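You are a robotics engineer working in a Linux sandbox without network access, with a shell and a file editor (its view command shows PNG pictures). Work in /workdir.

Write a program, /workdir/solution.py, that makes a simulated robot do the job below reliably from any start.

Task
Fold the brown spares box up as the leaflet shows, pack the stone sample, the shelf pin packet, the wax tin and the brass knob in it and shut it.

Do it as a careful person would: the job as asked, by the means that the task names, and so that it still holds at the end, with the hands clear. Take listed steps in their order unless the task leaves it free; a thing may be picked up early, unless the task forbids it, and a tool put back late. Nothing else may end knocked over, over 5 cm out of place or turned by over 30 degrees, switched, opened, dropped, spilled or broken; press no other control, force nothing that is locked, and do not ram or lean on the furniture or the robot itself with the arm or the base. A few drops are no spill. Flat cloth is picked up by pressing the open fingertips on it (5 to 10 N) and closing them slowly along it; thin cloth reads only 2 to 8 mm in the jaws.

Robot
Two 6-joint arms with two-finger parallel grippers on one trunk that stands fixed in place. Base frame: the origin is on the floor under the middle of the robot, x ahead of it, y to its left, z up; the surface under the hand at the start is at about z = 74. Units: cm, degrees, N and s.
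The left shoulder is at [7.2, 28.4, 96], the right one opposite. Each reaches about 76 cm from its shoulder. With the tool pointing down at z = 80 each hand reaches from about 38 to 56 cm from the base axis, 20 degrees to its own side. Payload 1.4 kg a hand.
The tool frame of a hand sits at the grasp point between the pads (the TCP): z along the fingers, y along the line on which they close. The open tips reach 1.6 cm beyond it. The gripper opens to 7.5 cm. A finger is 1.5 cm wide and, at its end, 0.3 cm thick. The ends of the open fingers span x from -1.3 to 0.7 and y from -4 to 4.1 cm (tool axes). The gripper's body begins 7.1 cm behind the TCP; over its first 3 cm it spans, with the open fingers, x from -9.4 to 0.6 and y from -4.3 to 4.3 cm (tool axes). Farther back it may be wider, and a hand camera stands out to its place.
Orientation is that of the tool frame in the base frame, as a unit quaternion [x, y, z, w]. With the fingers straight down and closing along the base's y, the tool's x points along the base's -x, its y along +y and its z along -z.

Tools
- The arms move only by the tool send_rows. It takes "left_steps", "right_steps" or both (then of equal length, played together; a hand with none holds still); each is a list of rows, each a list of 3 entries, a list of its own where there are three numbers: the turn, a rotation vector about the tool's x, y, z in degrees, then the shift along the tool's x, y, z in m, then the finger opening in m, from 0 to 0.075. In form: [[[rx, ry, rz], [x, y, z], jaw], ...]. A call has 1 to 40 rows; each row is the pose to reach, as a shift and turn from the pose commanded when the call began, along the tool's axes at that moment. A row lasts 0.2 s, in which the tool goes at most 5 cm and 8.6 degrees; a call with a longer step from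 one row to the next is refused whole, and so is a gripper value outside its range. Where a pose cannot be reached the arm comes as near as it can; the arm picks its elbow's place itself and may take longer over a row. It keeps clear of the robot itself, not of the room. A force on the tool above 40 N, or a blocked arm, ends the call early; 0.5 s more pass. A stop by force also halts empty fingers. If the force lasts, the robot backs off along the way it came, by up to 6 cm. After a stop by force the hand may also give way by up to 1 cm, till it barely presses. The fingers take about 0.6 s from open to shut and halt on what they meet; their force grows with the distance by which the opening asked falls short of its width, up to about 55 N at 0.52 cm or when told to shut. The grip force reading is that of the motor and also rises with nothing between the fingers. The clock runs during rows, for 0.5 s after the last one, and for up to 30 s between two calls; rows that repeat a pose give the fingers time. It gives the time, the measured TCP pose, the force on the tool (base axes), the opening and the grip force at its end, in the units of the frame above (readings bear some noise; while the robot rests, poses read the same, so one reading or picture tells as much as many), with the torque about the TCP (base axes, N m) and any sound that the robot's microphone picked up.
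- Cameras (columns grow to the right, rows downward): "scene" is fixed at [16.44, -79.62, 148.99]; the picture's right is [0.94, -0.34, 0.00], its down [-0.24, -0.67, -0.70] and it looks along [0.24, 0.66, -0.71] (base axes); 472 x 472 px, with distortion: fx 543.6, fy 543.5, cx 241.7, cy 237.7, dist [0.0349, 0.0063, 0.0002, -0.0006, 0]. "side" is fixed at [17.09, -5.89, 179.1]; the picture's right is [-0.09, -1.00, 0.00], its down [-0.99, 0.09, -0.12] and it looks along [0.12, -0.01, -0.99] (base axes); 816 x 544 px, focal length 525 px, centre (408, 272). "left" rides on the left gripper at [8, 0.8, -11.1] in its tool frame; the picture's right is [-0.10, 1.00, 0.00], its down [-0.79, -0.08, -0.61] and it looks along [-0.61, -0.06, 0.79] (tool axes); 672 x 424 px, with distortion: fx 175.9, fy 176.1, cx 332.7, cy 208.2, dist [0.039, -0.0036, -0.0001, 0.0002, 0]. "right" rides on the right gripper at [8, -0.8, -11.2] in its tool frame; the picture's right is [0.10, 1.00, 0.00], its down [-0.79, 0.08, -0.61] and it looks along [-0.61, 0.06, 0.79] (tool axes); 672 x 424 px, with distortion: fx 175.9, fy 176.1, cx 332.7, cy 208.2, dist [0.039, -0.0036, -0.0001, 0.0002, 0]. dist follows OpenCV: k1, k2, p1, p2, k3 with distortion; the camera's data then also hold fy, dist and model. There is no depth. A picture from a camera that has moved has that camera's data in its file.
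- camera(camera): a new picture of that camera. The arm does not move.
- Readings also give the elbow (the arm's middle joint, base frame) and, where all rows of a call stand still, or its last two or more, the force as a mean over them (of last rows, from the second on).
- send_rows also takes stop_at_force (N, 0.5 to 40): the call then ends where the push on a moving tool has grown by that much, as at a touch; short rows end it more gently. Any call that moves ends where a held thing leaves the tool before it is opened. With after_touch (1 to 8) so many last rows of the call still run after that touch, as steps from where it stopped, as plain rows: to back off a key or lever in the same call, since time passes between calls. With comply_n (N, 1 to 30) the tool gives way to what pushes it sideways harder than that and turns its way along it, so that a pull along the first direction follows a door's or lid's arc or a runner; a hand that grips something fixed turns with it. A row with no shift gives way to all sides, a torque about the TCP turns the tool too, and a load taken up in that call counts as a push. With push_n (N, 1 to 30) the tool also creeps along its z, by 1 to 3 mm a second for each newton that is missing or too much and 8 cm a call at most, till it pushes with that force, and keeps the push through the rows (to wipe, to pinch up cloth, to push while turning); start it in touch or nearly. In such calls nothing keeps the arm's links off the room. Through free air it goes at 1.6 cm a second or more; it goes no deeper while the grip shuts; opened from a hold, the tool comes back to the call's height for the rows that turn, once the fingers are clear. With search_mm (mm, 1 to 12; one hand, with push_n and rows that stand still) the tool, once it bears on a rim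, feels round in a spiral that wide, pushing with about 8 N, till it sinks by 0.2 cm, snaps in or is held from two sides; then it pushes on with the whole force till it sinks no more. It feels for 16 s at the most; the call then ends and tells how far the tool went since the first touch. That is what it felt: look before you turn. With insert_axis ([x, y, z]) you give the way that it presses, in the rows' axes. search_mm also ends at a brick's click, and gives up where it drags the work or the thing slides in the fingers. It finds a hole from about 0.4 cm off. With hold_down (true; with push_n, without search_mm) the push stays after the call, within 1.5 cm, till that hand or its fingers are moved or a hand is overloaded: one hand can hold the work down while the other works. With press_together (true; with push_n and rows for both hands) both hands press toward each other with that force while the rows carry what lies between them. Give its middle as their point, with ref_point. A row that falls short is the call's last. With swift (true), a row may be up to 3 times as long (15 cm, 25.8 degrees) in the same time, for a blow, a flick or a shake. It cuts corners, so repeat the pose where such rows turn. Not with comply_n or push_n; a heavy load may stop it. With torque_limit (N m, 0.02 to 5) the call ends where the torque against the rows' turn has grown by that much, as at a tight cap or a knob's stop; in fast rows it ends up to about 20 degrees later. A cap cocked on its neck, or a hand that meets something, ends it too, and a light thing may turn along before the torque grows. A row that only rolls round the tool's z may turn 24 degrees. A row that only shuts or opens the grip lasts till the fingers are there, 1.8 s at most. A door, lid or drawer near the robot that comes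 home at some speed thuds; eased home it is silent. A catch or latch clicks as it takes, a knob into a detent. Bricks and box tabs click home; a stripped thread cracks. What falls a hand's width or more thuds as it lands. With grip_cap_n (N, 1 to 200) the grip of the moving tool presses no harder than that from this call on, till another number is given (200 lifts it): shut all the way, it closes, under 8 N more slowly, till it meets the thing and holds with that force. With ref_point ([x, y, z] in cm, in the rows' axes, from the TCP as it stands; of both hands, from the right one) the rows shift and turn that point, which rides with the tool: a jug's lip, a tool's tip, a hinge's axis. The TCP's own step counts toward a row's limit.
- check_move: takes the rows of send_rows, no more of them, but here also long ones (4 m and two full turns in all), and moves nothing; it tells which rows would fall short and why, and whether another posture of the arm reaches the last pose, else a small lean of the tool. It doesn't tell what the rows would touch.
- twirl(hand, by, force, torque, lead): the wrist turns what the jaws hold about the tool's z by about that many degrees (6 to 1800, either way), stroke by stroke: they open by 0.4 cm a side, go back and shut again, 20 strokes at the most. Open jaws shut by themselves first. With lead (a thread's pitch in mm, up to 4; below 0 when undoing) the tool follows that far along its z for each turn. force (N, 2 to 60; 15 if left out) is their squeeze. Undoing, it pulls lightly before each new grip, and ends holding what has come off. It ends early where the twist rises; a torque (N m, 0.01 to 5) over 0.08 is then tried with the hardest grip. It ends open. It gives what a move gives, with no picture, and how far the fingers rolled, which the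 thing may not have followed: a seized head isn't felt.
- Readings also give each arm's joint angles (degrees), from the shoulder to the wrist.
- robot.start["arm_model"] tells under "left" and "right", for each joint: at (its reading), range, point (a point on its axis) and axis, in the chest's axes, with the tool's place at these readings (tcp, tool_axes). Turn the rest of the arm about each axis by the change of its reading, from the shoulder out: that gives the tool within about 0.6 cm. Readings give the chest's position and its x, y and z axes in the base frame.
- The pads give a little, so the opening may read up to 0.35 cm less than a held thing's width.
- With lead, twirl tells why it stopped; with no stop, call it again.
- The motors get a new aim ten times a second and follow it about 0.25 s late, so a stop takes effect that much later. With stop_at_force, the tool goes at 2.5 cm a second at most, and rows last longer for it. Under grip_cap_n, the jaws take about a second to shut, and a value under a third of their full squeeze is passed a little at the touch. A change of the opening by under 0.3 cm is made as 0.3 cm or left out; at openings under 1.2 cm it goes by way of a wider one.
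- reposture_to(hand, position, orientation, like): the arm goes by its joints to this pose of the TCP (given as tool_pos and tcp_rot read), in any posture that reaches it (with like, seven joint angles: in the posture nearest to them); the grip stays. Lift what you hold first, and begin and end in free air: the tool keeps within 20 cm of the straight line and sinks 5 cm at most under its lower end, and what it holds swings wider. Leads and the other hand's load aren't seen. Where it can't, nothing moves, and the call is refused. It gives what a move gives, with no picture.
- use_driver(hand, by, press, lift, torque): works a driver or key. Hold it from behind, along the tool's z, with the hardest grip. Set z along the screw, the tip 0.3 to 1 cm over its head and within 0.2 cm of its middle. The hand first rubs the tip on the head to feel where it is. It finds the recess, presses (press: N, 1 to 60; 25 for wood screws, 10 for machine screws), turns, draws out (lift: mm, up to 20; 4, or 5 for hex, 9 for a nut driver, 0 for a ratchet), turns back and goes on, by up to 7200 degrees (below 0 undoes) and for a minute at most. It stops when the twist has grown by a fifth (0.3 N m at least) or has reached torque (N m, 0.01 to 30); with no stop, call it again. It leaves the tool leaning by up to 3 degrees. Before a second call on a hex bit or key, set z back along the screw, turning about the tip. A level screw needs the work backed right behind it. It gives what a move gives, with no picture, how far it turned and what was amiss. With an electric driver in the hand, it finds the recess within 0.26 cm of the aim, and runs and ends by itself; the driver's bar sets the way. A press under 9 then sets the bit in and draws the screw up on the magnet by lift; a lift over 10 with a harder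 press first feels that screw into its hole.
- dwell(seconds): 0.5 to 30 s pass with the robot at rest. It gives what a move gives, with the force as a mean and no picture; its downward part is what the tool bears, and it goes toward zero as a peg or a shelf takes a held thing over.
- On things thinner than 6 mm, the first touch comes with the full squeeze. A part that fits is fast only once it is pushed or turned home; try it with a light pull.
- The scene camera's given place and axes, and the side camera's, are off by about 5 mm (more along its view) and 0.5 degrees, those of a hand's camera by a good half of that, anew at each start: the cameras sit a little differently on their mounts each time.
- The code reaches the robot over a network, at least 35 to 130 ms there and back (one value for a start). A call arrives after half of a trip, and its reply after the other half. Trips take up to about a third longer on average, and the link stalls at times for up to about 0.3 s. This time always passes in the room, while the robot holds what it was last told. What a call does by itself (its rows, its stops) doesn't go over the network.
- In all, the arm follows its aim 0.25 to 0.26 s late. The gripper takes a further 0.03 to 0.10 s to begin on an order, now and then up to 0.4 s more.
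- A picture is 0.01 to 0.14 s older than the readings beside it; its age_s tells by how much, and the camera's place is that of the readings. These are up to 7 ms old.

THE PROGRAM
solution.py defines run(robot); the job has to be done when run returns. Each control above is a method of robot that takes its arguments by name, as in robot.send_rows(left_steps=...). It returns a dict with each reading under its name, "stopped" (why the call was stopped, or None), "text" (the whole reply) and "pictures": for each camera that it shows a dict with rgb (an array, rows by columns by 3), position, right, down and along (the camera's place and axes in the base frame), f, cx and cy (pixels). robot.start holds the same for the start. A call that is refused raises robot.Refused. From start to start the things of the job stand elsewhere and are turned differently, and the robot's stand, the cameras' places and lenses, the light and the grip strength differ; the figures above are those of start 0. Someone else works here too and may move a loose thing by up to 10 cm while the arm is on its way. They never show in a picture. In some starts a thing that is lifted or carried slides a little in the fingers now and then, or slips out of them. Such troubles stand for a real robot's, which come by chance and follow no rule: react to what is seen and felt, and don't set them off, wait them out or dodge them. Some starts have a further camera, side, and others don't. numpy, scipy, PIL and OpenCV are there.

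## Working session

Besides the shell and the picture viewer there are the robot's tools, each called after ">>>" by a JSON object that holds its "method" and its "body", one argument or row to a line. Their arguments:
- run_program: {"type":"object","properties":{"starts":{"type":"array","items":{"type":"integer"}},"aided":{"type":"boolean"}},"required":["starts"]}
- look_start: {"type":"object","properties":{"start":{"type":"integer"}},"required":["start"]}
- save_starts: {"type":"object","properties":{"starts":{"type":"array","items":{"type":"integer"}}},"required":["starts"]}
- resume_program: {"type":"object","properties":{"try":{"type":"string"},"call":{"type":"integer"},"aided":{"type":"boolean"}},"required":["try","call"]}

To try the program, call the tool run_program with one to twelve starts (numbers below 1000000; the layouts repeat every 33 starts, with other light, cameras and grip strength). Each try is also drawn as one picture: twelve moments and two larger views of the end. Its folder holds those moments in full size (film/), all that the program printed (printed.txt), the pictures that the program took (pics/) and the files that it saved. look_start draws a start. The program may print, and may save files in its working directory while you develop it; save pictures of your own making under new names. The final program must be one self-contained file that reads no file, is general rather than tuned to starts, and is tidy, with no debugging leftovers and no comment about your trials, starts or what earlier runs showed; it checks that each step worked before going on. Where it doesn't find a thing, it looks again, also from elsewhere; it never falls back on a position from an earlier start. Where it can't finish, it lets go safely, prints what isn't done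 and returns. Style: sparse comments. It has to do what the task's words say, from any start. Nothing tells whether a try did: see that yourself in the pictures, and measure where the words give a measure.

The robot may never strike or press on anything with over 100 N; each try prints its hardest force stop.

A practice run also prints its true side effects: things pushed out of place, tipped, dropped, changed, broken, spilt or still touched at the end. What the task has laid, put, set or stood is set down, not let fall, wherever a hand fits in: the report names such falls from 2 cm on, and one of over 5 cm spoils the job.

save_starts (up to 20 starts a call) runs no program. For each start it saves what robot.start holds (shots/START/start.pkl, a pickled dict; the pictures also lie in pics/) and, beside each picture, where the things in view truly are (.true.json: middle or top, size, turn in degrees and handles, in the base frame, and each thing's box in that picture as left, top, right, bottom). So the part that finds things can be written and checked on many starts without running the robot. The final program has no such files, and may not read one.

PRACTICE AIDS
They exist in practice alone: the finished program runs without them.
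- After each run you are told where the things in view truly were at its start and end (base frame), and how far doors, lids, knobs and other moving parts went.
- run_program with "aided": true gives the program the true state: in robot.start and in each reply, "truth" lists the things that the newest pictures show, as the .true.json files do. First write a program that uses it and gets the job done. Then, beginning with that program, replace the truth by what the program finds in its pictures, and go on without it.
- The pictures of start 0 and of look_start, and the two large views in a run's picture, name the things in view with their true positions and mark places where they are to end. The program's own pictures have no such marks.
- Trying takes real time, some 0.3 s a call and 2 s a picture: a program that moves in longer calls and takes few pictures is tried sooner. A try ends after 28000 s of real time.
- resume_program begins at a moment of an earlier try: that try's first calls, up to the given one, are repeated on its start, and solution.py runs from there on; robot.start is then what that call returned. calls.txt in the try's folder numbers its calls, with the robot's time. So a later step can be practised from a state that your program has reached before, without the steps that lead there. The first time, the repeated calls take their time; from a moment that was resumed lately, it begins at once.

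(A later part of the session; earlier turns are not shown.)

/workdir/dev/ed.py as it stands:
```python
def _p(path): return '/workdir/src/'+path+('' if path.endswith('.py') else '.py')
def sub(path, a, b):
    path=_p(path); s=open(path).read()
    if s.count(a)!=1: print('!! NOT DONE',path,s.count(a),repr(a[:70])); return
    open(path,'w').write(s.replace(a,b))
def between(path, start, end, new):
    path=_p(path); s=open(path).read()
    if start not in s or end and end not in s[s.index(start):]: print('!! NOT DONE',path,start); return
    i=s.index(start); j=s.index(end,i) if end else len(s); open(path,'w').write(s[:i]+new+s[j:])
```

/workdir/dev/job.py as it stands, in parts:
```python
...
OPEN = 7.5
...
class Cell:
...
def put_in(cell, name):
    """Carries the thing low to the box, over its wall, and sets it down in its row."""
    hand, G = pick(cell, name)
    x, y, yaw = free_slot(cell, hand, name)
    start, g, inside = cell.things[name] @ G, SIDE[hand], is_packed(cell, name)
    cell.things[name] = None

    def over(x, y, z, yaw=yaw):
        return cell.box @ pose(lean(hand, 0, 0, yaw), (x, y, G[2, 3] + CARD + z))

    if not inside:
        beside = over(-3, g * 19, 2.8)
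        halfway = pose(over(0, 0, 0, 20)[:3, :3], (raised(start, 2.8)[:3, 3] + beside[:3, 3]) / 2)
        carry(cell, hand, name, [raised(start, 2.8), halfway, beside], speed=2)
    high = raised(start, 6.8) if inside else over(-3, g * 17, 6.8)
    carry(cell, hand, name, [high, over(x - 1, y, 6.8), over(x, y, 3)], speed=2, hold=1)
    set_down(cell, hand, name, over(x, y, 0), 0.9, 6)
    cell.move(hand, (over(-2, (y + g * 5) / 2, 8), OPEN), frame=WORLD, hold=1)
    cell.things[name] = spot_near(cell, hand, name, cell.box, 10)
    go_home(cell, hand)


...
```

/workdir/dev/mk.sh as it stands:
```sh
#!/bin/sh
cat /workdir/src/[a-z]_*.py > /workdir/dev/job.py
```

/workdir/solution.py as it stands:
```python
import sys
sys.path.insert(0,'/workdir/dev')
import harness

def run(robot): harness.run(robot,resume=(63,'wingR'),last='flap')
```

```bash
cd /workdir; cd dev; cat t28.py; python3 t28.py 071_start59 pin 439 2>&1 | tail -3; grep -B3 -A8 "^43[89]" ../runs/071*/log.txt | cut -c1-170 | head -24; sed -n '/^THINGS/,/^def leaflet/p' ../src/c_vision.py | head -130
```

```text
from harness import *
from PIL import Image
def view_of(f):
    d=pickle.load(open(f,'rb')); hidden=[job.BEAM]
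    for h,a in d['arms'].items():
        g,l=a.silhouette(); hidden+=g if h==d['cam'] else g+l
    return job.View(d['p'],d['camera'],hidden,d['white']),d
if __name__=='__main__':
    ims=[]
    for n in sys.argv[3:]:
        v,d=view_of(f'../runs/{sys.argv[1]}/p{int(n):03d}.pkl'); name=[k for k in THINGS if sys.argv[2] in k][0]
        K=np.array([[v.f[0],0,v.centre[0]],[0,v.f[1],v.centre[1]],[0,0,1]]); rgb=cv2.undistort(d['p']['rgb'],K,np.array(d['p']['dist'],float)).copy()
        rgb[v.known==0]=rgb[v.known==0]//2+np.array([0,0,110],np.uint8)
        like=job.likeness(v,name)*v.known; m=np.dstack([like*255]*3).astype(np.uint8)
        ims.append(cv2.resize(np.hstack([rgb,m]),None,fx=.7,fy=.7))
    Image.fromarray(np.vstack(ims)).save('../v/a.png')
435 set_down:1137 L -3.0,5.1,0.7 e-0.1,0.2,-0.0 w5.35 F[ 0 -2  3] | 38.4,-0.1,-1 
436 set_down:1139 L -2.9,5.0,0.7 e0.0,0.1,-0.0 w6.24 F[-2  0  2] | 38.4,-0.1,-1 
437 set_down:1141 L -3.0,4.9,6.8 e-0.1,-0.0,0.1 w6.24 F[ 2 -1 -2] | 38.4,-0.1,-1 
438 put_in:1865 L -2.1,4.9,8.8 e-0.1,-0.1,0.1 w7.49 F[-1  0 -2] | 38.4,-0.1,-1 
   THING packet 35.2,5.2,108 err -0.4,0.1 -70
440 go_home:1048 L -5.1,24.7,14.9 e-0.2,-0.2,-0.1 w7.49 F[ 3 -1  0] | 38.4,-0.1,-1 
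TROUBLE pack the shelf pin packet: the shelf pin packet does not lie well in the box
441 release:2036 L -5.3,24.9,14.9 e-0.2,0.2,0.0 w7.49 F[ 4 -1 -1] | 38.4,-0.1,-1 
442 release:2036 R -4.0,-24.9,14.8 e0.2,0.1,0.2 w7.49 F[-1 -1 -1] | 38.4,-0.1,-1 
443 retreat:2046 L -6.4,27.1,18.2 e-0.4,0.2,0.2 w7.49 F[ 3 -2  0] | 38.4,-0.1,-1 
445 retreat:2046 R -5.0,-27.1,18.1 e0.2,0.1,0.1 w7.49 F[3 0 1] | 38.4,-0.1,-1 
453 SEEN look_at_lid:1808 38.6,0.0,-0.8 err 0.2,0.1,0.2 sup 532/582 back:37[38](26/36) lid:24[22](24/25) flap:63[66](57/58) LW:95[93](39/40) RW:97[96](49/49)
THINGS = {
    'stone sample': Thing((5, 7, 1.8), False, (0.5, 4.4, 5.4, 25), (2.4, 90)),
    'shelf pin packet': Thing((5.4, 4, 1.8), False, (0.5, 3.4, 5.8, 8), (-2.9, 0)),
    'wax tin': Thing((5, 5, 1.9), True, (0.5, 4.4, 5.4, 15), (2.4, 90)),
    'brass knob': Thing((3.4, 3.4, 2), True, (1.15, 1.1, 3.6, 20), (-2.9, 0)),
}


def ramp(x, zero, one):
    return np.clip((x - zero) / (one - zero), 0, 1)


def likeness(view, name):
    """How much each pixel looks like the thing (0 to 1); with no name, like the table or the card."""
    red, yellow, light = cv2.split(view.cues)
    if name == 'stone sample':
        return ramp(light, -0.5, -0.75) * ramp(abs(red + 0.02), 0.2, 0.1) * ramp(yellow, -0.03, -0.1)
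    if name == 'shelf pin packet':
        return ramp(red + yellow, -0.25, -0.55)
    if name == 'wax tin':
        return ramp(yellow, -0.02, -0.08) * ramp(red, -0.2, -0.1) * ramp(light, -0.85, -0.55)
    if name == 'brass knob':
        return ramp(yellow - 0.5 * red, 0.2, 0.38)
    return ramp(yellow, -0.09, -0.03) * ramp(light, -1.2, -0.8) * ramp(yellow - 0.5 * red, 0.38, 0.2)


def solid(name):
    """Corners of the thing, with its width along y."""
    (width, length, height), is_round = THINGS[name][:2]
    if not is_round:
        return np.array([(x * length / 2, y * width / 2, z) for x in (-1, 1) for y in (-1, 1) for z in (0, height)])
    rings = ((1.5, 0), (1.7, 0.4), (0.8, 2)) if name == 'brass knob' else ((2.45, 1.1), (2.45, 1.9))
    return np.array([(r * cos(a), r * sin(a), z) for r, z in rings for a in range(0, 360, 20)])


def radius(name):
    return norm(solid(name)[:, :2], axis=1).max()


def disc(reach, size):
    return (np.hypot(*np.mgrid[-size:size + 1, -size:size + 1]) <= reach).astype(np.float32)


def find_thing(views, name, xs=(19, 76), ys=(-56, 56)):
    """The thing's pose on the table, or None."""
    width, length, height = THINGS[name].size
    grid = table_grid((xs[0] - 8, xs[1] + 8), (ys[0] - 8, ys[1] + 8), 0.5, 0.6 * height)
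    maps = [likeness(view, name) * view.known for view in views]
    sums = np.zeros((*grid.shape[:2], 3), np.float32)
    for view, like in zip(views, maps):
        weight = np.minimum(1, 40 / norm(grid - view.camera[:3, 3], axis=2, keepdims=True)) ** 2
        sums += weight * view.from_above(np.dstack([like, likeness(view, None) * view.known, view.known]), grid)
    core, ring = disc(min(width, length) - 0.6, 16), disc(2 * radius(name) + 5, 16) - disc(2 * radius(name) + 2, 16)
    inside, around = (cv2.filter2D(sums, -1, k / k.sum()) for k in (core, ring))
    score = inside[..., 0] / (inside[..., 2] + 0.04) * ramp(around[..., 1] / (around[..., 2] + 0.02), 0.3, 0.9)
    score = score[16:-16, 16:-16]
    if score.max() < 0.3:
        return None
    spot = grid[16:-16, 16:-16].reshape(-1, 3)[score.argmax()]
    corners, votes = solid(name), [2 * like - view.known for view, like in zip(views, maps)]

    def cover(x, images):
        total = 0
        for view, image in zip(views, images):
            canvas = np.zeros(image.shape, np.uint8)
            view.paint(canvas, apply(flat(*x), corners), 1)
            total += cv2.mean(image, canvas)[0] * cv2.countNonZero(canvas)
        return total
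    turns = [0] if THINGS[name].round else range(0, 180, 15)
    x = max(((*spot[:2], yaw) for yaw in turns), key=lambda x: cover(x, votes))
    x = climb(lambda x: cover(x, votes), x, (0.5, 0.5, 8), 4)[0]
    share = cover(x, maps) / max(cover(x, [view.known for view in views]), 60)
    return flat(*x) if share > 0.55 else None


def table_map(views, grid):
    """The share of the views in which each point looks like bare table or card."""
    sums = sum(view.from_above(np.dstack([likeness(view, None) * view.known, view.known]), grid) for view in views)
    return sums[..., 0] / (sums[..., 1] + 0.1)


def leaflet_foot(views, beyond):
```

View /workdir/v/a.png

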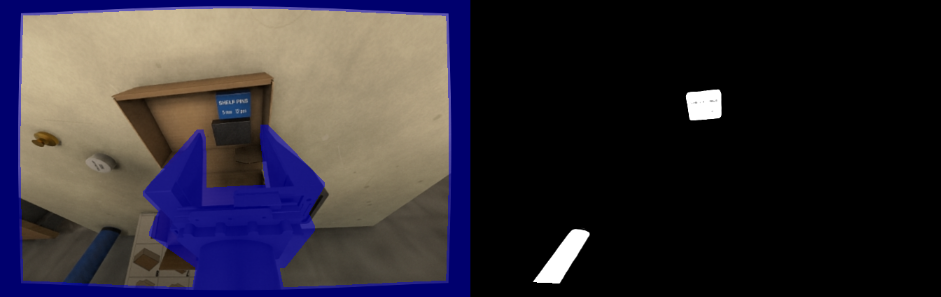

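```bash
cd /workdir; for r in 061 062 063 070 071; do grep -h -A1 "put_in.*w7\.[45]" runs/${r}_*/log.txt | grep THING; done | awk '{print $2,$5,$6}' | sort | awk '{printf "%s(%s %s) ", substr($1,1,2),$2,$3} END{print ""}'
```

```text
kn(0.1,0.2 0) pa(-0.4,0.1 -70) pa(0.3,-0.7 -1) sa(0.2,-0.7 1) sa(0.6,-1.0 -3) ti(0.3,0.6 0) ti(0.5,-0.2 0) 
```

```bash
cd /workdir/dev; cat > /tmp/e.py <<'X'
from ed import *
sub('h_lid',"over(-2, (y + g * 5) / 2, 8), OPEN)","over(-2 if yaw else 1.5, (y + g * 5) / 2, 8), OPEN)")
X
PYTHONPATH=. python3 /tmp/e.py; ./mk.sh; (python3 t22.py 0 1 18 > o1.txt 2>&1 & python3 dry2.py sideR shut 39.2 > o2.txt 2>&1; wait); cat o1.txt; tail -5 o2.txt | cut -c1-250; head -30 dry2.py | cut -c1-200
```

```text
0 147 packet(t0) sample(t0) || sample(t0) packet(t0) tin(t0) knob(t0)
1 182 knob(t24) packet(t24) tin(t0) sample(t0) || sample(t0) packet(t0) tin(t0) knob(t0)
18 171 tin(t0) packet(t0) || sample(t10) sample(t0) packet(t0) tin(t0) knob(t0)
slot ('left', 'wax tin') [ 2.4 -2.7 90. ]
wax 27
slot ('right', 'brass knob') [-2.9  1.2  0. ]
brass 25
shut 61
# dry run of the fold steps: python3 dry2.py first last cx [cy yaw]
from fake import *
AFTER={'sideR':{'right side':87,'right front ear':-10,'right back ear':-10},'sideL':{'left side':87,'left front ear':-10,'left back ear':-10},
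 'room':{'left back ear':84,'right back ear':84},'earsL':{'left front ear':85,'left back ear':84},'earsR':{'right front ear':85,'right back ear':84},'tip':{'front':24},'crease':{'top':85,'inner':4},
 'roll':{'front':90,'top':92,'inner':87,'left front ear':90,'right front ear':90,'left side':90,'right side':90},'back':{'back':30,'lid':5},
 'up':{'back':80,'lid':9},'wingL':{'left wing':90},'wingR':{'right wing':90},'flap':{'back':int(os.environ.get('BK',32)),'lid':int(os.environ.get('LD',24)),'flap':65},'shut':{'back':88,'lid':94,'flap'
cur={}
def locate(c,v,s,*g):
    [c.angles.setdefault(k,0) for k in s]
    if s.get('lid')==(30,80): return {n:np.array([10.,10]) for n in NAMES}
    c.clicks=2*(cur.get('front')==90); c.angles.update({k:v for k,v in cur.items() if k in s or 'ear' not in k or 'front' in s or 'left side' not in c.angles}); return {n:np.array([10.,10]) for n in N
job.locate=locate
mb=job.Cell.move_both
def move_both(c,w,*a,**k):
    mb(c,w,*a,**k)
    for h in w:
        if c.arms[h].width<.1: c.arms[h].width=getattr(c,'held',0) or .15
job.Cell.move_both=move_both
fs=job.free_slot
def free_slot(c,*a):
    c.last=fs(c,*a); print('slot',a,np.round(c.last,1)); return c.last
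job.free_slot=free_slot
def go(first,last,cx,cy=0,yaw=0,verbose=False):
    c=dry_cell(flat(cx,cy,yaw)); c.things={n:flat(*p) for n,p in zip(THINGS,((30,27,40),(44,-31,-20),(50,30,0),(33,-40,0)))}; job.spot_near=lambda c,v,n,w,r:c.things[n] if r!=10 else c.box@pose(rz(-c.
    for s in [(n,t.action,*t.arguments) for n,t in zip(names,job.STEPS)][:names.index(last)+1]:
        if names.index(s[0])<names.index(first): c.angles.update(AFTER.get(s[0],{}) if s[0]!='room' else {}); continue
        c.held=THINGS[s[2]].pinch[1]+.3 if s[1] is job.pack else 0; cur.clear(); cur.update(AFTER.get(s[0],{})); t=c.robot.t
        try: s[1](c,*s[2:]); print(s[0],round(c.robot.t-t),*sorted(set(warnings())))
        except Trouble as e:
            print(s[0],'!!',e,[f'{f.name}:{f.lineno}' for f in traceback.extract_tb(e.__traceback__) if f.filename.endswith('job.py') and f.name not in('move','move_both','plan','solve')]); warnings()
```

```bash
cd /workdir; dev/mk.sh; cp dev/job.py solution.py; cp dev/job.py dev/job_076.py; rm -rf dev/src_076; cp -r src dev/src_076; awk 'length>120' solution.py | wc -l; python3 -m pyflakes solution.py 2>&1 | head; grep -c '!!' dev/o2.txt
```

```text
0
python3.13: No module named pyflakes
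0
```

>>> {"method": "run_program", "body": {
  "starts": [66,67,68,69,70,71,72,73,74,75,76,77],
  "aided": false
}}

```text
start 66: the program ran to its end; ended at 1065 s after 552 calls; force stops 0; side effects: none; picture: runs/076_start66/film.png
truly, at the start (base frame, cm): brown spares box middle [30.5, -16.8, 74.1], turned 107.0 degrees; stone sample middle [25.6, 16.1, 74.9], turned -72.0 degrees; brown spares box inside top [30.4, -16.9, 74.2], turned 107.0 degrees; shelf pin packet middle [36.7, 17.0, 74.9], turned -148.0 degrees; wax tin middle [26.1, -44.2, 74.9], turned -1.0 degrees; brass knob middle [48.4, -36.7, 75.0], turned -47.0 degrees; brown spares box right side middle [26.8, -4.7, 74.1], turned to 0.0 degrees (shut 90.0, open 0.0); brown spares box right front ear middle [36.0, -1.9, 74.1], turned to -0.0 degrees (shut 90.0, open 0.0); brown spares box right back ear middle [17.7, -7.5, 74.1], turned to 0.0 degrees (shut 90.0, open 0.0); brown spares box left side middle [34.2, -29.0, 74.1], turned to -0.0 degrees (shut 90.0, open 0.0); brown spares box front wall middle [39.7, -14.0, 74.1], turned to -0.0 degrees (shut 90.0, open 0.0); brown spares box back wall middle [21.4, -19.6, 74.1], turned to -0.0 degrees (shut 90.0, open 0.0); brown spares box wall top middle [42.4, -13.2, 74.1], turned to -0.0 degrees (shut 90.0, open 0.0); brown spares box left back ear middle [25.1, -31.7, 74.1], turned to 0.0 degrees (shut 90.0, open 0.0); brown spares box left front ear middle [43.5, -26.1, 74.1], turned to -0.0 degrees (shut 90.0, open 0.0); brown spares box right lid wing middle [8.8, -11.2, 74.1], turned to 0.0 degrees (shut 90.0, open 0.0)
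truly, at the end (base frame, cm): brown spares box middle [39.5, 0.0, 74.1], turned -90.0 degrees; stone sample middle [41.8, 4.2, 75.1], turned 178.0 degrees; brown spares box inside top [39.6, 0.0, 74.2], turned -90.0 degrees; shelf pin packet middle [36.3, 5.0, 75.1], turned -91.0 degrees; wax tin middle [41.7, -5.3, 75.1], turned 122.0 degrees; brass knob middle [36.6, -5.5, 75.2], turned -45.0 degrees; brown spares box right side middle [39.5, -10.2, 76.7], turned to 89.4 degrees (shut 90.0, open 0.0); brown spares box left side middle [39.5, 10.1, 76.7], turned to 89.4 degrees (shut 90.0, open 0.0); brown spares box right lid wing middle [39.6, -9.6, 77.0], turned to 96.0 degrees (shut 90.0, open 0.0); brown spares box left lid wing middle [39.6, 9.5, 77.0], turned to 96.2 degrees (shut 90.0, open 0.0); brown spares box right front ear middle [32.7, -7.3, 76.7], turned to 89.6 degrees (shut 90.0, open 0.0); brown spares box left front ear middle [32.7, 7.2, 76.7], turned to 89.6 degrees (shut 90.0, open 0.0); brown spares box right back ear middle [46.2, -7.4, 76.7], turned to 89.6 degrees (shut 90.0, open 0.0); brown spares box left back ear middle [46.2, 7.3, 76.7], turned to 89.6 degrees (shut 90.0, open 0.0); brown spares box wall top middle [32.7, 0.0, 79.3], turned to 89.4 degrees (shut 90.0, open 0.0); brown spares box lid middle [39.8, 0.0, 79.0], turned to 92.7 degrees (shut 90.0, open 0.0)
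truly, parts that move: brown spares box right side turns from 90 (shut) to 0 (open) degrees: 0 at the start, 0 to 150.1 on the way, 89.4 at the end; brown spares box right front ear turns from 90 (shut) to 0 (open) degrees: -0 at the start, -27.7 to 145 on the way, 89.6 at the end; brown spares box right back ear turns from 90 (shut) to 0 (open) degrees: 0 at the start, -27.7 to 146.3 on the way, 89.6 at the end; brown spares box left side turns from 90 (shut) to 0 (open) degrees: -0 at the start, -0 to 147 on the way, 89.4 at the end; brown spares box front wall turns from 90 (shut) to 0 (open) degrees: -0 at the start, -0 to 90.5 on the way, 89.5 at the end; brown spares box back wall turns from 90 (shut) to 0 (open) degrees: -0 at the start, -2.2 to 90.5 on the way, 90 at the end; brown spares box wall top turns from 90 (shut) to 0 (open) degrees: -0 at the start, -0.1 to 137.1 on the way, 89.4 at the end; brown spares box left back ear turns from 90 (shut) to 0 (open) degrees: 0 at the start, -21.9 to 146.1 on the way, 89.6 at the end
The box is folded, packed and shut.

start 67: the program ran to its end; ended at 904 s after 480 calls; force stops 0; side effects: none; picture: runs/076_start67/film.png
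truly, at the start (base frame, cm): brown spares box middle [45.0, -5.5, 74.1], turned -120.0 degrees; stone sample middle [37.7, 17.5, 74.9], turned -106.0 degrees; brown spares box inside top [45.1, -5.6, 74.2], turned -120.0 degrees; shelf pin packet middle [60.1, 21.4, 74.9], turned -70.0 degrees; wax tin middle [29.5, -21.4, 74.9], turned -5.0 degrees; brass knob middle [57.2, -24.1, 75.2], turned 150.0 degrees; brown spares box right side middle [38.6, -16.5, 74.1], turned to 0.0 degrees (shut 90.0, open 0.0); brown spares box right front ear middle [30.3, -11.6, 74.1], turned to 0.0 degrees (shut 90.0, open 0.0); brown spares box left front ear middle [43.1, 10.3, 74.1], turned to -0.0 degrees (shut 90.0, open 0.0); brown spares box right back ear middle [46.9, -21.3, 74.1], turned to 0.0 degrees (shut 90.0, open 0.0); brown spares box inner wall middle [31.9, 2.1, 74.1], turned to -0.0 degrees (shut 90.0, open 0.0); brown spares box wall top middle [34.3, 0.7, 74.1], turned to -0.0 degrees (shut 90.0, open 0.0); brown spares box front wall middle [36.8, -0.7, 74.1], turned to -0.0 degrees (shut 90.0, open 0.0); brown spares box left side middle [51.4, 5.5, 74.1], turned to -0.0 degrees (shut 90.0, open 0.0); brown spares box back wall middle [53.3, -10.3, 74.1], turned to -0.0 degrees (shut 90.0, open 0.0); brown spares box right lid wing middle [55.6, -25.3, 74.1], turned to 0.0 degrees (shut 90.0, open 0.0)
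truly, at the end (base frame, cm): brown spares box middle [39.3, -0.2, 74.1], turned -91.0 degrees; stone sample middle [41.9, 3.9, 75.1], turned 176.0 degrees; brown spares box inside top [39.4, -0.2, 74.2], turned -91.0 degrees; shelf pin packet middle [36.3, 5.1, 75.1], turned 87.0 degrees; wax tin middle [41.5, -5.5, 75.1], turned 61.0 degrees; brass knob middle [36.3, -5.5, 75.2], turned 156.0 degrees; brown spares box right side middle [39.0, -10.3, 76.7], turned to 89.4 degrees (shut 90.0, open 0.0); brown spares box left side middle [39.5, 10.0, 76.7], turned to 89.4 degrees (shut 90.0, open 0.0); brown spares box right lid wing middle [39.2, -9.7, 77.0], turned to 96.0 degrees (shut 90.0, open 0.0); brown spares box left lid wing middle [39.6, 9.5, 77.0], turned to 92.7 degrees (shut 90.0, open 0.0); brown spares box left front ear middle [32.7, 7.2, 76.7], turned to 89.6 degrees (shut 90.0, open 0.0); brown spares box right front ear middle [32.4, -7.2, 76.7], turned to 89.6 degrees (shut 90.0, open 0.0); brown spares box right back ear middle [45.8, -7.7, 76.7], turned to 89.6 degrees (shut 90.0, open 0.0); brown spares box left back ear middle [46.2, 7.0, 76.7], turned to 89.6 degrees (shut 90.0, open 0.0); brown spares box wall top middle [32.5, 0.0, 79.3], turned to 90.0 degrees (shut 90.0, open 0.0); brown spares box lid middle [39.6, -0.2, 79.0], turned to 92.7 degrees (shut 90.0, open 0.0)
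truly, parts that move: brown spares box right side turns from 90 (shut) to 0 (open) degrees: 0 at the start, 0 to 148.1 on the way, 89.4 at the end; brown spares box right front ear turns from 90 (shut) to 0 (open) degrees: 0 at the start, -25.1 to 146.1 on the way, 89.6 at the end; brown spares box left front ear turns from 90 (shut) to 0 (open) degrees: -0 at the start, -30.7 to 145.9 on the way, 89.6 at the end; brown spares box right back ear turns from 90 (shut) to 0 (open) degrees: 0 at the start, -25.1 to 146.3 on the way, 89.6 at the end; brown spares box inner wall turns from 90 (shut) to 0 (open) degrees: -0 at the start, -0 to 103.5 on the way, 89.2 at the end; brown spares box wall top turns from 90 (shut) to 0 (open) degrees: -0 at the start, -0 to 136.5 on the way, 90 at the end; brown spares box front wall turns from 90 (shut) to 0 (open) degrees: -0 at the start, -0 to 90.5 on the way, 89.5 at the end; brown spares box left side turns from 90 (shut) to 0 (open) degrees: -0 at the start, -0 to 150.8 on the way, 89.4 at the end
pack the shelf pin packet: the shelf pin packet does not lie well in the box
The box is folded, packed and shut.

start 68: the program ran to its end; ended at 955 s after 525 calls; force stops 0; side effects: none; picture: runs/076_start68/film.png
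truly, at the start (base frame, cm): brown spares box middle [33.7, -2.0, 74.1], turned -67.0 degrees; stone sample middle [24.9, 32.1, 74.9], turned -149.0 degrees; brown spares box inside top [33.8, -1.9, 74.2], turned -67.0 degrees; shelf pin packet middle [33.9, 22.7, 74.9], turned -46.0 degrees; wax tin middle [45.9, -25.1, 74.9], turned -108.0 degrees; brass knob middle [25.7, -20.3, 75.0], turned -27.0 degrees; brown spares box right side middle [38.6, -13.7, 74.1], turned to -0.0 degrees (shut 90.0, open 0.0); brown spares box right front ear middle [29.7, -17.4, 74.1], turned to -0.0 degrees (shut 90.0, open 0.0); brown spares box left side middle [28.8, 9.7, 74.1], turned to 0.0 degrees (shut 90.0, open 0.0); brown spares box right back ear middle [47.4, -10.0, 74.1], turned to 0.0 degrees (shut 90.0, open 0.0); brown spares box left back ear middle [37.6, 13.4, 74.1], turned to 0.0 degrees (shut 90.0, open 0.0); brown spares box front wall middle [24.9, -5.7, 74.1], turned to 0.0 degrees (shut 90.0, open 0.0); brown spares box wall top middle [22.3, -6.8, 74.1], turned to -0.0 degrees (shut 90.0, open 0.0); brown spares box left front ear middle [19.9, 6.0, 74.1], turned to 0.0 degrees (shut 90.0, open 0.0); brown spares box inner wall middle [19.7, -7.9, 74.1], turned to -0.0 degrees (shut 90.0, open 0.0); brown spares box back wall middle [42.6, 1.7, 74.1], turned to -0.0 degrees (shut 90.0, open 0.0)
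truly, at the end (base frame, cm): brown spares box middle [39.5, 0.1, 74.1], turned -90.0 degrees; stone sample middle [41.9, 4.5, 75.1], turned 178.0 degrees; brown spares box inside top [39.7, 0.1, 74.2], turned -90.0 degrees; shelf pin packet middle [36.4, 5.4, 75.1], turned 89.0 degrees; wax tin middle [41.8, -4.8, 75.1], turned -22.0 degrees; brass knob middle [36.1, -5.6, 75.2], turned -53.0 degrees; brown spares box left side middle [39.6, 10.2, 76.7], turned to 89.4 degrees (shut 90.0, open 0.0); brown spares box left lid wing middle [39.7, 9.7, 77.0], turned to 96.3 degrees (shut 90.0, open 0.0); brown spares box right side middle [39.5, -10.0, 76.7], turned to 89.4 degrees (shut 90.0, open 0.0); brown spares box right lid wing middle [39.6, -9.5, 77.0], turned to 92.8 degrees (shut 90.0, open 0.0); brown spares box left front ear middle [32.9, 7.4, 76.7], turned to 89.6 degrees (shut 90.0, open 0.0); brown spares box right front ear middle [32.7, -7.0, 76.7], turned to 89.6 degrees (shut 90.0, open 0.0); brown spares box left back ear middle [46.3, 7.4, 76.7], turned to 89.6 degrees (shut 90.0, open 0.0); brown spares box right back ear middle [46.2, -7.3, 76.7], turned to 89.6 degrees (shut 90.0, open 0.0); brown spares box wall top middle [32.8, 0.2, 79.3], turned to 90.1 degrees (shut 90.0, open 0.0); brown spares box lid middle [39.9, 0.1, 79.0], turned to 92.8 degrees (shut 90.0, open 0.0)
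truly, parts that move: brown spares box right side turns from 90 (shut) to 0 (open) degrees: -0 at the start, -0 to 147.8 on the way, 89.4 at the end; brown spares box right front ear turns from 90 (shut) to 0 (open) degrees: -0 at the start, -24.2 to 144.8 on the way, 89.6 at the end; brown spares box left side turns from 90 (shut) to 0 (open) degrees: 0 at the start, 0 to 147.1 on the way, 89.4 at the end; brown spares box right back ear turns from 90 (shut) to 0 (open) degrees: 0 at the start, -24.1 to 144.9 on the way, 89.6 at the end; brown spares box left back ear turns from 90 (shut) to 0 (open) degrees: 0 at the start, -22.2 to 145.4 on the way, 89.6 at the end; brown spares box front wall turns from 90 (shut) to 0 (open) degrees: 0 at the start, 0 to 90.5 on the way, 89.5 at the end; brown spares box wall top turns from 90 (shut) to 0 (open) degrees: -0 at the start, -0 to 136.2 on the way, 90.1 at the end; brown spares box left front ear turns from 90 (shut) to 0 (open) degrees: 0 at the start, -22.2 to 146.4 on the way, 89.6 at the end
clear the table round it: the brass knob slipped out of the fingers
pack the stone sample: the stone sample slipped out of the fingers
pack the shelf pin packet: the shelf pin packet does not lie well in the box
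pack the shelf pin packet: the shelf pin packet could not be taken
The box is folded, packed and shut.

start 69: the program ran to its end; ended at 1079 s after 564 calls; force stops 0; side effects: none; picture: runs/076_start69/film.png
truly, at the start (base frame, cm): brown spares box middle [38.6, 6.3, 74.1], turned -104.0 degrees; stone sample middle [30.1, 42.1, 74.9], turned -121.0 degrees; brown spares box inside top [38.8, 6.3, 74.2], turned -104.0 degrees; shelf pin packet middle [40.6, 33.7, 74.9], turned -18.0 degrees; wax tin middle [29.2, -24.7, 74.9], turned 9.0 degrees; brass knob middle [40.8, -20.0, 75.0], turned -154.0 degrees; brown spares box right side middle [35.5, -6.0, 74.1], turned to 0.0 degrees (shut 90.0, open 0.0); brown spares box right front ear middle [26.2, -3.7, 74.1], turned to -0.0 degrees (shut 90.0, open 0.0); brown spares box right back ear middle [44.8, -8.3, 74.1], turned to 0.0 degrees (shut 90.0, open 0.0); brown spares box left front ear middle [32.4, 20.9, 74.1], turned to -0.0 degrees (shut 90.0, open 0.0); brown spares box front wall middle [29.4, 8.6, 74.1], turned to -0.0 degrees (shut 90.0, open 0.0); brown spares box wall top middle [26.6, 9.3, 74.1], turned to -0.0 degrees (shut 90.0, open 0.0); brown spares box back wall middle [47.9, 4.0, 74.1], turned to -0.0 degrees (shut 90.0, open 0.0); brown spares box left side middle [41.7, 18.6, 74.1], turned to 0.0 degrees (shut 90.0, open 0.0); brown spares box inner wall middle [23.9, 10.0, 74.1], turned to -0.0 degrees (shut 90.0, open 0.0); brown spares box right lid wing middle [54.3, -9.8, 74.1], turned to 0.0 degrees (shut 90.0, open 0.0)
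truly, at the end (base frame, cm): brown spares box middle [39.5, -0.3, 74.1], turned -89.0 degrees; stone sample middle [41.7, 4.4, 75.1], turned 180.0 degrees; brown spares box inside top [39.6, -0.3, 74.2], turned -89.0 degrees; shelf pin packet middle [36.5, 4.8, 75.1], turned -90.0 degrees; wax tin middle [42.2, -5.3, 75.1], turned 110.0 degrees; brass knob middle [37.0, -5.7, 75.2], turned -173.0 degrees; brown spares box left side middle [39.4, 9.9, 76.7], turned to 89.4 degrees (shut 90.0, open 0.0); brown spares box left lid wing middle [39.5, 9.3, 77.0], turned to 94.0 degrees (shut 90.0, open 0.0); brown spares box right side middle [39.6, -10.4, 76.7], turned to 89.4 degrees (shut 90.0, open 0.0); brown spares box right lid wing middle [39.7, -9.8, 77.0], turned to 96.0 degrees (shut 90.0, open 0.0); brown spares box left front ear middle [32.7, 6.8, 76.7], turned to 89.6 degrees (shut 90.0, open 0.0); brown spares box right front ear middle [32.8, -7.6, 76.7], turned to 89.6 degrees (shut 90.0, open 0.0); brown spares box left back ear middle [46.1, 7.2, 76.7], turned to 89.6 degrees (shut 90.0, open 0.0); brown spares box right back ear middle [46.3, -7.5, 76.7], turned to 89.6 degrees (shut 90.0, open 0.0); brown spares box wall top middle [32.7, -0.4, 79.3], turned to 90.9 degrees (shut 90.0, open 0.0); brown spares box lid middle [39.9, -0.3, 79.0], turned to 92.8 degrees (shut 90.0, open 0.0)
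truly, parts that move: brown spares box right side turns from 90 (shut) to 0 (open) degrees: 0 at the start, 0 to 147.6 on the way, 89.4 at the end; brown spares box right front ear turns from 90 (shut) to 0 (open) degrees: -0 at the start, -23.6 to 145.2 on the way, 89.6 at the end; brown spares box right back ear turns from 90 (shut) to 0 (open) degrees: 0 at the start, -23.6 to 140.5 on the way, 89.6 at the end; brown spares box left front ear turns from 90 (shut) to 0 (open) degrees: -0 at the start, -26.9 to 145.1 on the way, 89.6 at the end; brown spares box front wall turns from 90 (shut) to 0 (open) degrees: -0 at the start, -0 to 90.6 on the way, 89.5 at the end; brown spares box wall top turns from 90 (shut) to 0 (open) degrees: -0 at the start, -0 to 135.2 on the way, 90.9 at the end; brown spares box back wall turns from 90 (shut) to 0 (open) degrees: -0 at the start, -2.1 to 90.5 on the way, 89.9 at the end; brown spares box left side turns from 90 (shut) to 0 (open) degrees: 0 at the start, 0 to 148.7 on the way, 89.4 at the end
the box slides away under the push
the box slides away under the push
the box slides away under the push
The box is folded, packed and shut.

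start 70: the program ran to its end; ended at 850 s after 452 calls; force stops 0; side effects: none; picture: runs/076_start70/film.png
truly, at the start (base frame, cm): brown spares box middle [33.0, 7.3, 74.1], turned -67.0 degrees; stone sample middle [30.3, 27.4, 75.0], turned 63.0 degrees; brown spares box inside top [33.1, 7.3, 74.2], turned -67.0 degrees; shelf pin packet middle [44.7, 37.8, 74.9], turned 6.0 degrees; wax tin middle [35.5, -35.4, 74.9], turned 36.0 degrees; brass knob middle [48.1, -23.5, 75.0], turned 126.0 degrees; brown spares box right front ear middle [29.2, -8.2, 74.1], turned to -0.0 degrees (shut 90.0, open 0.0); brown spares box left side middle [27.9, 19.0, 74.1], turned to -0.0 degrees (shut 90.0, open 0.0); brown spares box right side middle [38.0, -4.4, 74.1], turned to 0.0 degrees (shut 90.0, open 0.0); brown spares box left back ear middle [36.7, 22.7, 74.1], turned to 0.0 degrees (shut 90.0, open 0.0); brown spares box back wall middle [41.8, 11.1, 74.1], turned to 0.0 degrees (shut 90.0, open 0.0); brown spares box left front ear middle [19.1, 15.1, 74.1], turned to 0.0 degrees (shut 90.0, open 0.0); brown spares box front wall middle [24.2, 3.5, 74.1], turned to -0.0 degrees (shut 90.0, open 0.0); brown spares box wall top middle [21.6, 2.4, 74.1], turned to -0.0 degrees (shut 90.0, open 0.0); brown spares box inner wall middle [19.0, 1.3, 74.1], turned to -0.0 degrees (shut 90.0, open 0.0); brown spares box right back ear middle [46.7, -0.5, 74.1], turned to 0.0 degrees (shut 90.0, open 0.0)
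truly, at the end (base frame, cm): brown spares box middle [38.2, -0.6, 74.1], turned -92.0 degrees; stone sample middle [40.9, 3.8, 75.1], turned -4.0 degrees; wax tin middle [40.2, -6.1, 75.1], turned 133.0 degrees; brass knob middle [35.3, -6.0, 75.2], turned 102.0 degrees; brown spares box left side middle [38.5, 9.6, 76.7], turned to 89.4 degrees (shut 90.0, open 0.0); brown spares box left lid wing middle [38.6, 9.0, 77.0], turned to 96.3 degrees (shut 90.0, open 0.0); brown spares box right side middle [37.9, -10.7, 76.7], turned to 89.4 degrees (shut 90.0, open 0.0); brown spares box right lid wing middle [38.1, -10.1, 77.0], turned to 96.7 degrees (shut 90.0, open 0.0); brown spares box left front ear middle [31.7, 6.8, 76.7], turned to 89.6 degrees (shut 90.0, open 0.0); brown spares box left back ear middle [45.2, 6.6, 76.7], turned to 89.6 degrees (shut 90.0, open 0.0); brown spares box wall top middle [31.5, -0.4, 79.3], turned to 90.1 degrees (shut 90.0, open 0.0); brown spares box lid middle [38.6, -0.6, 79.0], turned to 92.7 degrees (shut 90.0, open 0.0); brown spares box inner wall middle [31.8, -0.4, 76.7], turned to 89.1 degrees (shut 90.0, open 0.0); brown spares box front wall middle [31.3, -0.4, 76.7], turned to 89.5 degrees (shut 90.0, open 0.0); brown spares box lid flap middle [32.0, -0.4, 76.5], turned to 87.5 degrees (shut 90.0, open 0.0); brown spares box back wall middle [45.2, -0.8, 76.7], turned to 90.0 degrees (shut 90.0, open 0.0)
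truly, parts that move: brown spares box right front ear turns from 90 (shut) to 0 (open) degrees: -0 at the start, -27.7 to 146.1 on the way, 89.6 at the end; brown spares box left side turns from 90 (shut) to 0 (open) degrees: -0 at the start, -0 to 148.2 on the way, 89.4 at the end; brown spares box right side turns from 90 (shut) to 0 (open) degrees: 0 at the start, 0 to 149.5 on the way, 89.4 at the end; brown spares box left back ear turns from 90 (shut) to 0 (open) degrees: 0 at the start, -25.4 to 146.9 on the way, 89.6 at the end; brown spares box back wall turns from 90 (shut) to 0 (open) degrees: 0 at the start, -2.1 to 90.5 on the way, 90 at the end; brown spares box left front ear turns from 90 (shut) to 0 (open) degrees: 0 at the start, -25.4 to 145.7 on the way, 89.6 at the end; brown spares box front wall turns from 90 (shut) to 0 (open) degrees: -0 at the start, -3.8 to 90.7 on the way, 89.5 at the end; brown spares box wall top turns from 90 (shut) to 0 (open) degrees: -0 at the start, -0 to 133.3 on the way, 90.1 at the end
The box is folded, packed and shut.

start 71: the program ran to its end; ended at 941 s after 483 calls; force stops 0; side effects: none; picture: runs/076_start71/film.png
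truly, at the start (base frame, cm): brown spares box middle [37.8, 10.6, 74.1], turned -90.0 degrees; stone sample middle [64.6, 30.1, 74.9], turned -8.0 degrees; brown spares box inside top [37.9, 10.6, 74.2], turned -90.0 degrees; shelf pin packet middle [37.6, 34.4, 74.9], turned 95.0 degrees; wax tin middle [63.8, -10.4, 74.9], turned -78.0 degrees; brass knob middle [40.5, -21.9, 75.0], turned 108.0 degrees; brown spares box left front ear middle [28.2, 23.4, 74.1], turned to -0.0 degrees (shut 90.0, open 0.0); brown spares box left side middle [37.9, 23.3, 74.1], turned to 0.0 degrees (shut 90.0, open 0.0); brown spares box right front ear middle [28.0, -2.0, 74.1], turned to -0.0 degrees (shut 90.0, open 0.0); brown spares box right side middle [37.7, -2.1, 74.1], turned to 0.0 degrees (shut 90.0, open 0.0); brown spares box front wall middle [28.2, 10.7, 74.1], turned to -0.0 degrees (shut 90.0, open 0.0); brown spares box wall top middle [25.4, 10.7, 74.1], turned to -0.0 degrees (shut 90.0, open 0.0); brown spares box left back ear middle [47.4, 23.2, 74.1], turned to 0.0 degrees (shut 90.0, open 0.0); brown spares box inner wall middle [22.6, 10.7, 74.1], turned to -0.0 degrees (shut 90.0, open 0.0); brown spares box right back ear middle [47.2, -2.1, 74.1], turned to 0.0 degrees (shut 90.0, open 0.0); brown spares box back wall middle [47.3, 10.5, 74.1], turned to -0.0 degrees (shut 90.0, open 0.0)
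truly, at the end (base frame, cm): brown spares box middle [38.1, 0.4, 74.1], turned -89.0 degrees; stone sample middle [40.3, 4.6, 75.1], turned -180.0 degrees; shelf pin packet middle [35.1, 5.2, 75.1], turned 91.0 degrees; wax tin middle [40.3, -4.8, 75.1], turned -10.0 degrees; brass knob middle [35.0, -5.1, 75.2], turned 105.0 degrees; brown spares box left side middle [37.9, 10.5, 76.7], turned to 89.5 degrees (shut 90.0, open 0.0); brown spares box left lid wing middle [38.1, 9.9, 77.0], turned to 96.0 degrees (shut 90.0, open 0.0); brown spares box right side middle [38.3, -9.8, 76.7], turned to 89.5 degrees (shut 90.0, open 0.0); brown spares box right lid wing middle [38.5, -9.1, 77.0], turned to 96.6 degrees (shut 90.0, open 0.0); brown spares box right front ear middle [31.5, -7.0, 76.7], turned to 89.6 degrees (shut 90.0, open 0.0); brown spares box left front ear middle [31.2, 7.4, 76.7], turned to 89.6 degrees (shut 90.0, open 0.0); brown spares box left back ear middle [44.7, 7.9, 76.7], turned to 89.5 degrees (shut 90.0, open 0.0); brown spares box wall top middle [31.4, 0.2, 79.3], turned to 90.5 degrees (shut 90.0, open 0.0); brown spares box lid middle [38.6, 0.4, 79.0], turned to 93.6 degrees (shut 90.0, open 0.0); brown spares box inner wall middle [31.6, 0.2, 76.7], turned to 88.7 degrees (shut 90.0, open 0.0); brown spares box front wall middle [31.1, 0.2, 76.7], turned to 89.5 degrees (shut 90.0, open 0.0)
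truly, parts that move: brown spares box left front ear turns from 90 (shut) to 0 (open) degrees: -0 at the start, -26 to 145.5 on the way, 89.6 at the end; brown spares box left side turns from 90 (shut) to 0 (open) degrees: 0 at the start, 0 to 148.4 on the way, 89.5 at the end; brown spares box right front ear turns from 90 (shut) to 0 (open) degrees: -0 at the start, -26.2 to 145.9 on the way, 89.6 at the end; brown spares box right side turns from 90 (shut) to 0 (open) degrees: 0 at the start, 0 to 148.5 on the way, 89.5 at the end; brown spares box front wall turns from 90 (shut) to 0 (open) degrees: -0 at the start, -0 to 90.6 on the way, 89.5 at the end; brown spares box wall top turns from 90 (shut) to 0 (open) degrees: -0 at the start, -0 to 135.9 on the way, 90.5 at the end; brown spares box left back ear turns from 90 (shut) to 0 (open) degrees: 0 at the start, -26 to 140.1 on the way, 89.5 at the end; brown spares box inner wall turns from 90 (shut) to 0 (open) degrees: -0 at the start, -0 to 105.6 on the way, 88.7 at the end
the box slides away under the push
The box is folded, packed and shut.

start 72: the program ran to its end; ended at 805 s after 421 calls; force stops 0; side effects: none; picture: runs/076_start72/film.png
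truly, at the start (base frame, cm): brown spares box middle [38.3, -0.8, 74.1], turned -67.0 degrees; stone sample middle [47.9, 38.8, 74.9], turned -99.0 degrees; brown spares box inside top [38.4, -0.7, 74.2], turned -67.0 degrees; shelf pin packet middle [35.5, 32.7, 74.9], turned -169.0 degrees; wax tin middle [30.5, -34.5, 74.9], turned 157.0 degrees; brass knob middle [46.1, -21.8, 75.0], turned 137.0 degrees; brown spares box left side middle [33.3, 10.9, 74.1], turned to 0.0 degrees (shut 90.0, open 0.0); brown spares box left back ear middle [42.1, 14.6, 74.1], turned to 0.0 degrees (shut 90.0, open 0.0); brown spares box inner wall middle [24.3, -6.7, 74.1], turned to -0.0 degrees (shut 90.0, open 0.0); brown spares box wall top middle [26.8, -5.6, 74.1], turned to -0.0 degrees (shut 90.0, open 0.0); brown spares box left front ear middle [24.5, 7.1, 74.1], turned to -0.0 degrees (shut 90.0, open 0.0); brown spares box front wall middle [29.5, -4.5, 74.1], turned to -0.0 degrees (shut 90.0, open 0.0); brown spares box left lid wing middle [51.3, 17.5, 74.1], turned to 0.0 degrees (shut 90.0, open 0.0); brown spares box right front ear middle [34.3, -16.2, 74.1], turned to -0.0 degrees (shut 90.0, open 0.0); brown spares box back wall middle [47.1, 2.9, 74.1], turned to -0.0 degrees (shut 90.0, open 0.0); brown spares box right side middle [43.2, -12.5, 74.1], turned to 0.0 degrees (shut 90.0, open 0.0)
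truly, at the end (base frame, cm): brown spares box middle [39.7, 0.0, 74.1], turned -91.0 degrees; stone sample middle [42.0, 4.4, 75.1], turned 179.0 degrees; brown spares box inside top [39.8, 0.0, 74.2], turned -91.0 degrees; shelf pin packet middle [37.2, 5.1, 75.1], turned -91.0 degrees; wax tin middle [41.9, -5.4, 75.1], turned -99.0 degrees; brass knob middle [36.5, -5.3, 75.2], turned 132.0 degrees; brown spares box right side middle [39.6, -10.1, 76.7], turned to 89.4 degrees (shut 90.0, open 0.0); brown spares box left side middle [39.9, 10.2, 76.7], turned to 89.4 degrees (shut 90.0, open 0.0); brown spares box right lid wing middle [39.7, -9.5, 77.0], turned to 96.8 degrees (shut 90.0, open 0.0); brown spares box left lid wing middle [40.0, 9.7, 77.0], turned to 93.0 degrees (shut 90.0, open 0.0); brown spares box left front ear middle [33.1, 7.4, 76.7], turned to 89.6 degrees (shut 90.0, open 0.0); brown spares box right back ear middle [46.3, -7.4, 76.7], turned to 89.6 degrees (shut 90.0, open 0.0); brown spares box left back ear middle [46.6, 7.3, 76.7], turned to 89.6 degrees (shut 90.0, open 0.0); brown spares box wall top middle [33.0, 0.2, 79.3], turned to 89.8 degrees (shut 90.0, open 0.0); brown spares box lid middle [40.1, 0.0, 79.0], turned to 92.7 degrees (shut 90.0, open 0.0); brown spares box inner wall middle [33.3, 0.1, 76.7], turned to 89.4 degrees (shut 90.0, open 0.0)
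truly, parts that move: brown spares box left side turns from 90 (shut) to 0 (open) degrees: 0 at the start, 0 to 146.3 on the way, 89.4 at the end; brown spares box left back ear turns from 90 (shut) to 0 (open) degrees: 0 at the start, -19.9 to 146.7 on the way, 89.6 at the end; brown spares box inner wall turns from 90 (shut) to 0 (open) degrees: -0 at the start, -0 to 106.2 on the way, 89.4 at the end; brown spares box wall top turns from 90 (shut) to 0 (open) degrees: -0 at the start, -0 to 138.3 on the way, 89.8 at the end; brown spares box left front ear turns from 90 (shut) to 0 (open) degrees: -0 at the start, -20 to 145.6 on the way, 89.6 at the end; brown spares box front wall turns from 90 (shut) to 0 (open) degrees: -0 at the start, -0 to 90.5 on the way, 89.5 at the end; brown spares box left lid wing turns from 90 (shut) to 0 (open) degrees: 0 at the start, -1.1 to 160.2 on the way, 93 at the end; brown spares box right front ear turns from 90 (shut) to 0 (open) degrees: -0 at the start, -28.2 to 145.8 on the way, 89.6 at the end
The box is folded, packed and shut.

start 73: the program ran to its end; ended at 977 s after 492 calls; force stops 0; side effects: none; picture: runs/076_start73/film.png
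truly, at the start (base frame, cm): brown spares box middle [40.8, -5.8, 74.1], turned -84.0 degrees; stone sample middle [32.2, 16.1, 74.9], turned 168.0 degrees; brown spares box inside top [40.9, -5.8, 74.2], turned -84.0 degrees; shelf pin packet middle [49.6, 25.9, 74.9], turned -170.0 degrees; wax tin middle [62.7, -25.0, 74.9], turned 24.0 degrees; brass knob middle [48.2, -25.6, 75.0], turned 43.0 degrees; brown spares box right front ear middle [32.4, -19.4, 74.1], turned to -0.0 degrees (shut 90.0, open 0.0); brown spares box left front ear middle [29.9, 5.9, 74.1], turned to -0.0 degrees (shut 90.0, open 0.0); brown spares box left side middle [39.5, 6.8, 74.1], turned to 0.0 degrees (shut 90.0, open 0.0); brown spares box right side middle [42.0, -18.5, 74.1], turned to 0.0 degrees (shut 90.0, open 0.0); brown spares box front wall middle [31.2, -6.7, 74.1], turned to -0.0 degrees (shut 90.0, open 0.0); brown spares box wall top middle [28.4, -7.0, 74.1], turned to -0.0 degrees (shut 90.0, open 0.0); brown spares box inner wall middle [25.6, -7.3, 74.1], turned to -0.0 degrees (shut 90.0, open 0.0); brown spares box left back ear middle [49.0, 7.7, 74.1], turned to 0.0 degrees (shut 90.0, open 0.0); brown spares box right back ear middle [51.5, -17.5, 74.1], turned to 0.0 degrees (shut 90.0, open 0.0); brown spares box back wall middle [50.3, -4.9, 74.1], turned to -0.0 degrees (shut 90.0, open 0.0)
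truly, at the end (base frame, cm): brown spares box middle [38.9, -0.2, 74.1], turned -91.0 degrees; stone sample middle [41.1, 4.1, 75.1], turned 178.0 degrees; brown spares box inside top [39.0, -0.2, 74.2], turned -91.0 degrees; shelf pin packet middle [36.0, 5.1, 75.1], turned 89.0 degrees; wax tin middle [41.0, -5.3, 75.1], turned 116.0 degrees; brass knob middle [35.7, -5.5, 75.2], turned 44.0 degrees; brown spares box right side middle [38.6, -10.4, 76.7], turned to 89.4 degrees (shut 90.0, open 0.0); brown spares box right lid wing middle [38.7, -9.8, 77.0], turned to 96.4 degrees (shut 90.0, open 0.0); brown spares box left side middle [39.1, 9.9, 76.7], turned to 89.4 degrees (shut 90.0, open 0.0); brown spares box left lid wing middle [39.2, 9.4, 77.0], turned to 94.1 degrees (shut 90.0, open 0.0); brown spares box right front ear middle [32.0, -7.3, 76.7], turned to 89.6 degrees (shut 90.0, open 0.0); brown spares box left front ear middle [32.3, 7.1, 76.7], turned to 89.6 degrees (shut 90.0, open 0.0); brown spares box left back ear middle [45.8, 7.0, 76.7], turned to 89.6 degrees (shut 90.0, open 0.0); brown spares box wall top middle [32.1, -0.1, 79.3], turned to 88.8 degrees (shut 90.0, open 0.0); brown spares box lid middle [39.2, -0.2, 79.0], turned to 92.7 degrees (shut 90.0, open 0.0); brown spares box inner wall middle [32.4, -0.1, 76.7], turned to 90.4 degrees (shut 90.0, open 0.0)
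truly, parts that move: brown spares box right front ear turns from 90 (shut) to 0 (open) degrees: -0 at the start, -27.7 to 145.6 on the way, 89.6 at the end; brown spares box left front ear turns from 90 (shut) to 0 (open) degrees: -0 at the start, -27.7 to 145.5 on the way, 89.6 at the end; brown spares box left side turns from 90 (shut) to 0 (open) degrees: 0 at the start, 0 to 149.2 on the way, 89.4 at the end; brown spares box right side turns from 90 (shut) to 0 (open) degrees: 0 at the start, 0 to 149.7 on the way, 89.4 at the end; brown spares box front wall turns from 90 (shut) to 0 (open) degrees: -0 at the start, -0 to 90.5 on the way, 89.5 at the end; brown spares box wall top turns from 90 (shut) to 0 (open) degrees: -0 at the start, -0 to 136 on the way, 88.8 at the end; brown spares box inner wall turns from 90 (shut) to 0 (open) degrees: -0 at the start, -0 to 106.1 on the way, 90.4 at the end; brown spares box left back ear turns from 90 (shut) to 0 (open) degrees: 0 at the start, -27.7 to 146.4 on the way, 89.6 at the end
The box is folded, packed and shut.

start 74: the program ran to its end; ended at 914 s after 468 calls; force stops 0; side effects: none; picture: runs/076_start74/film.png
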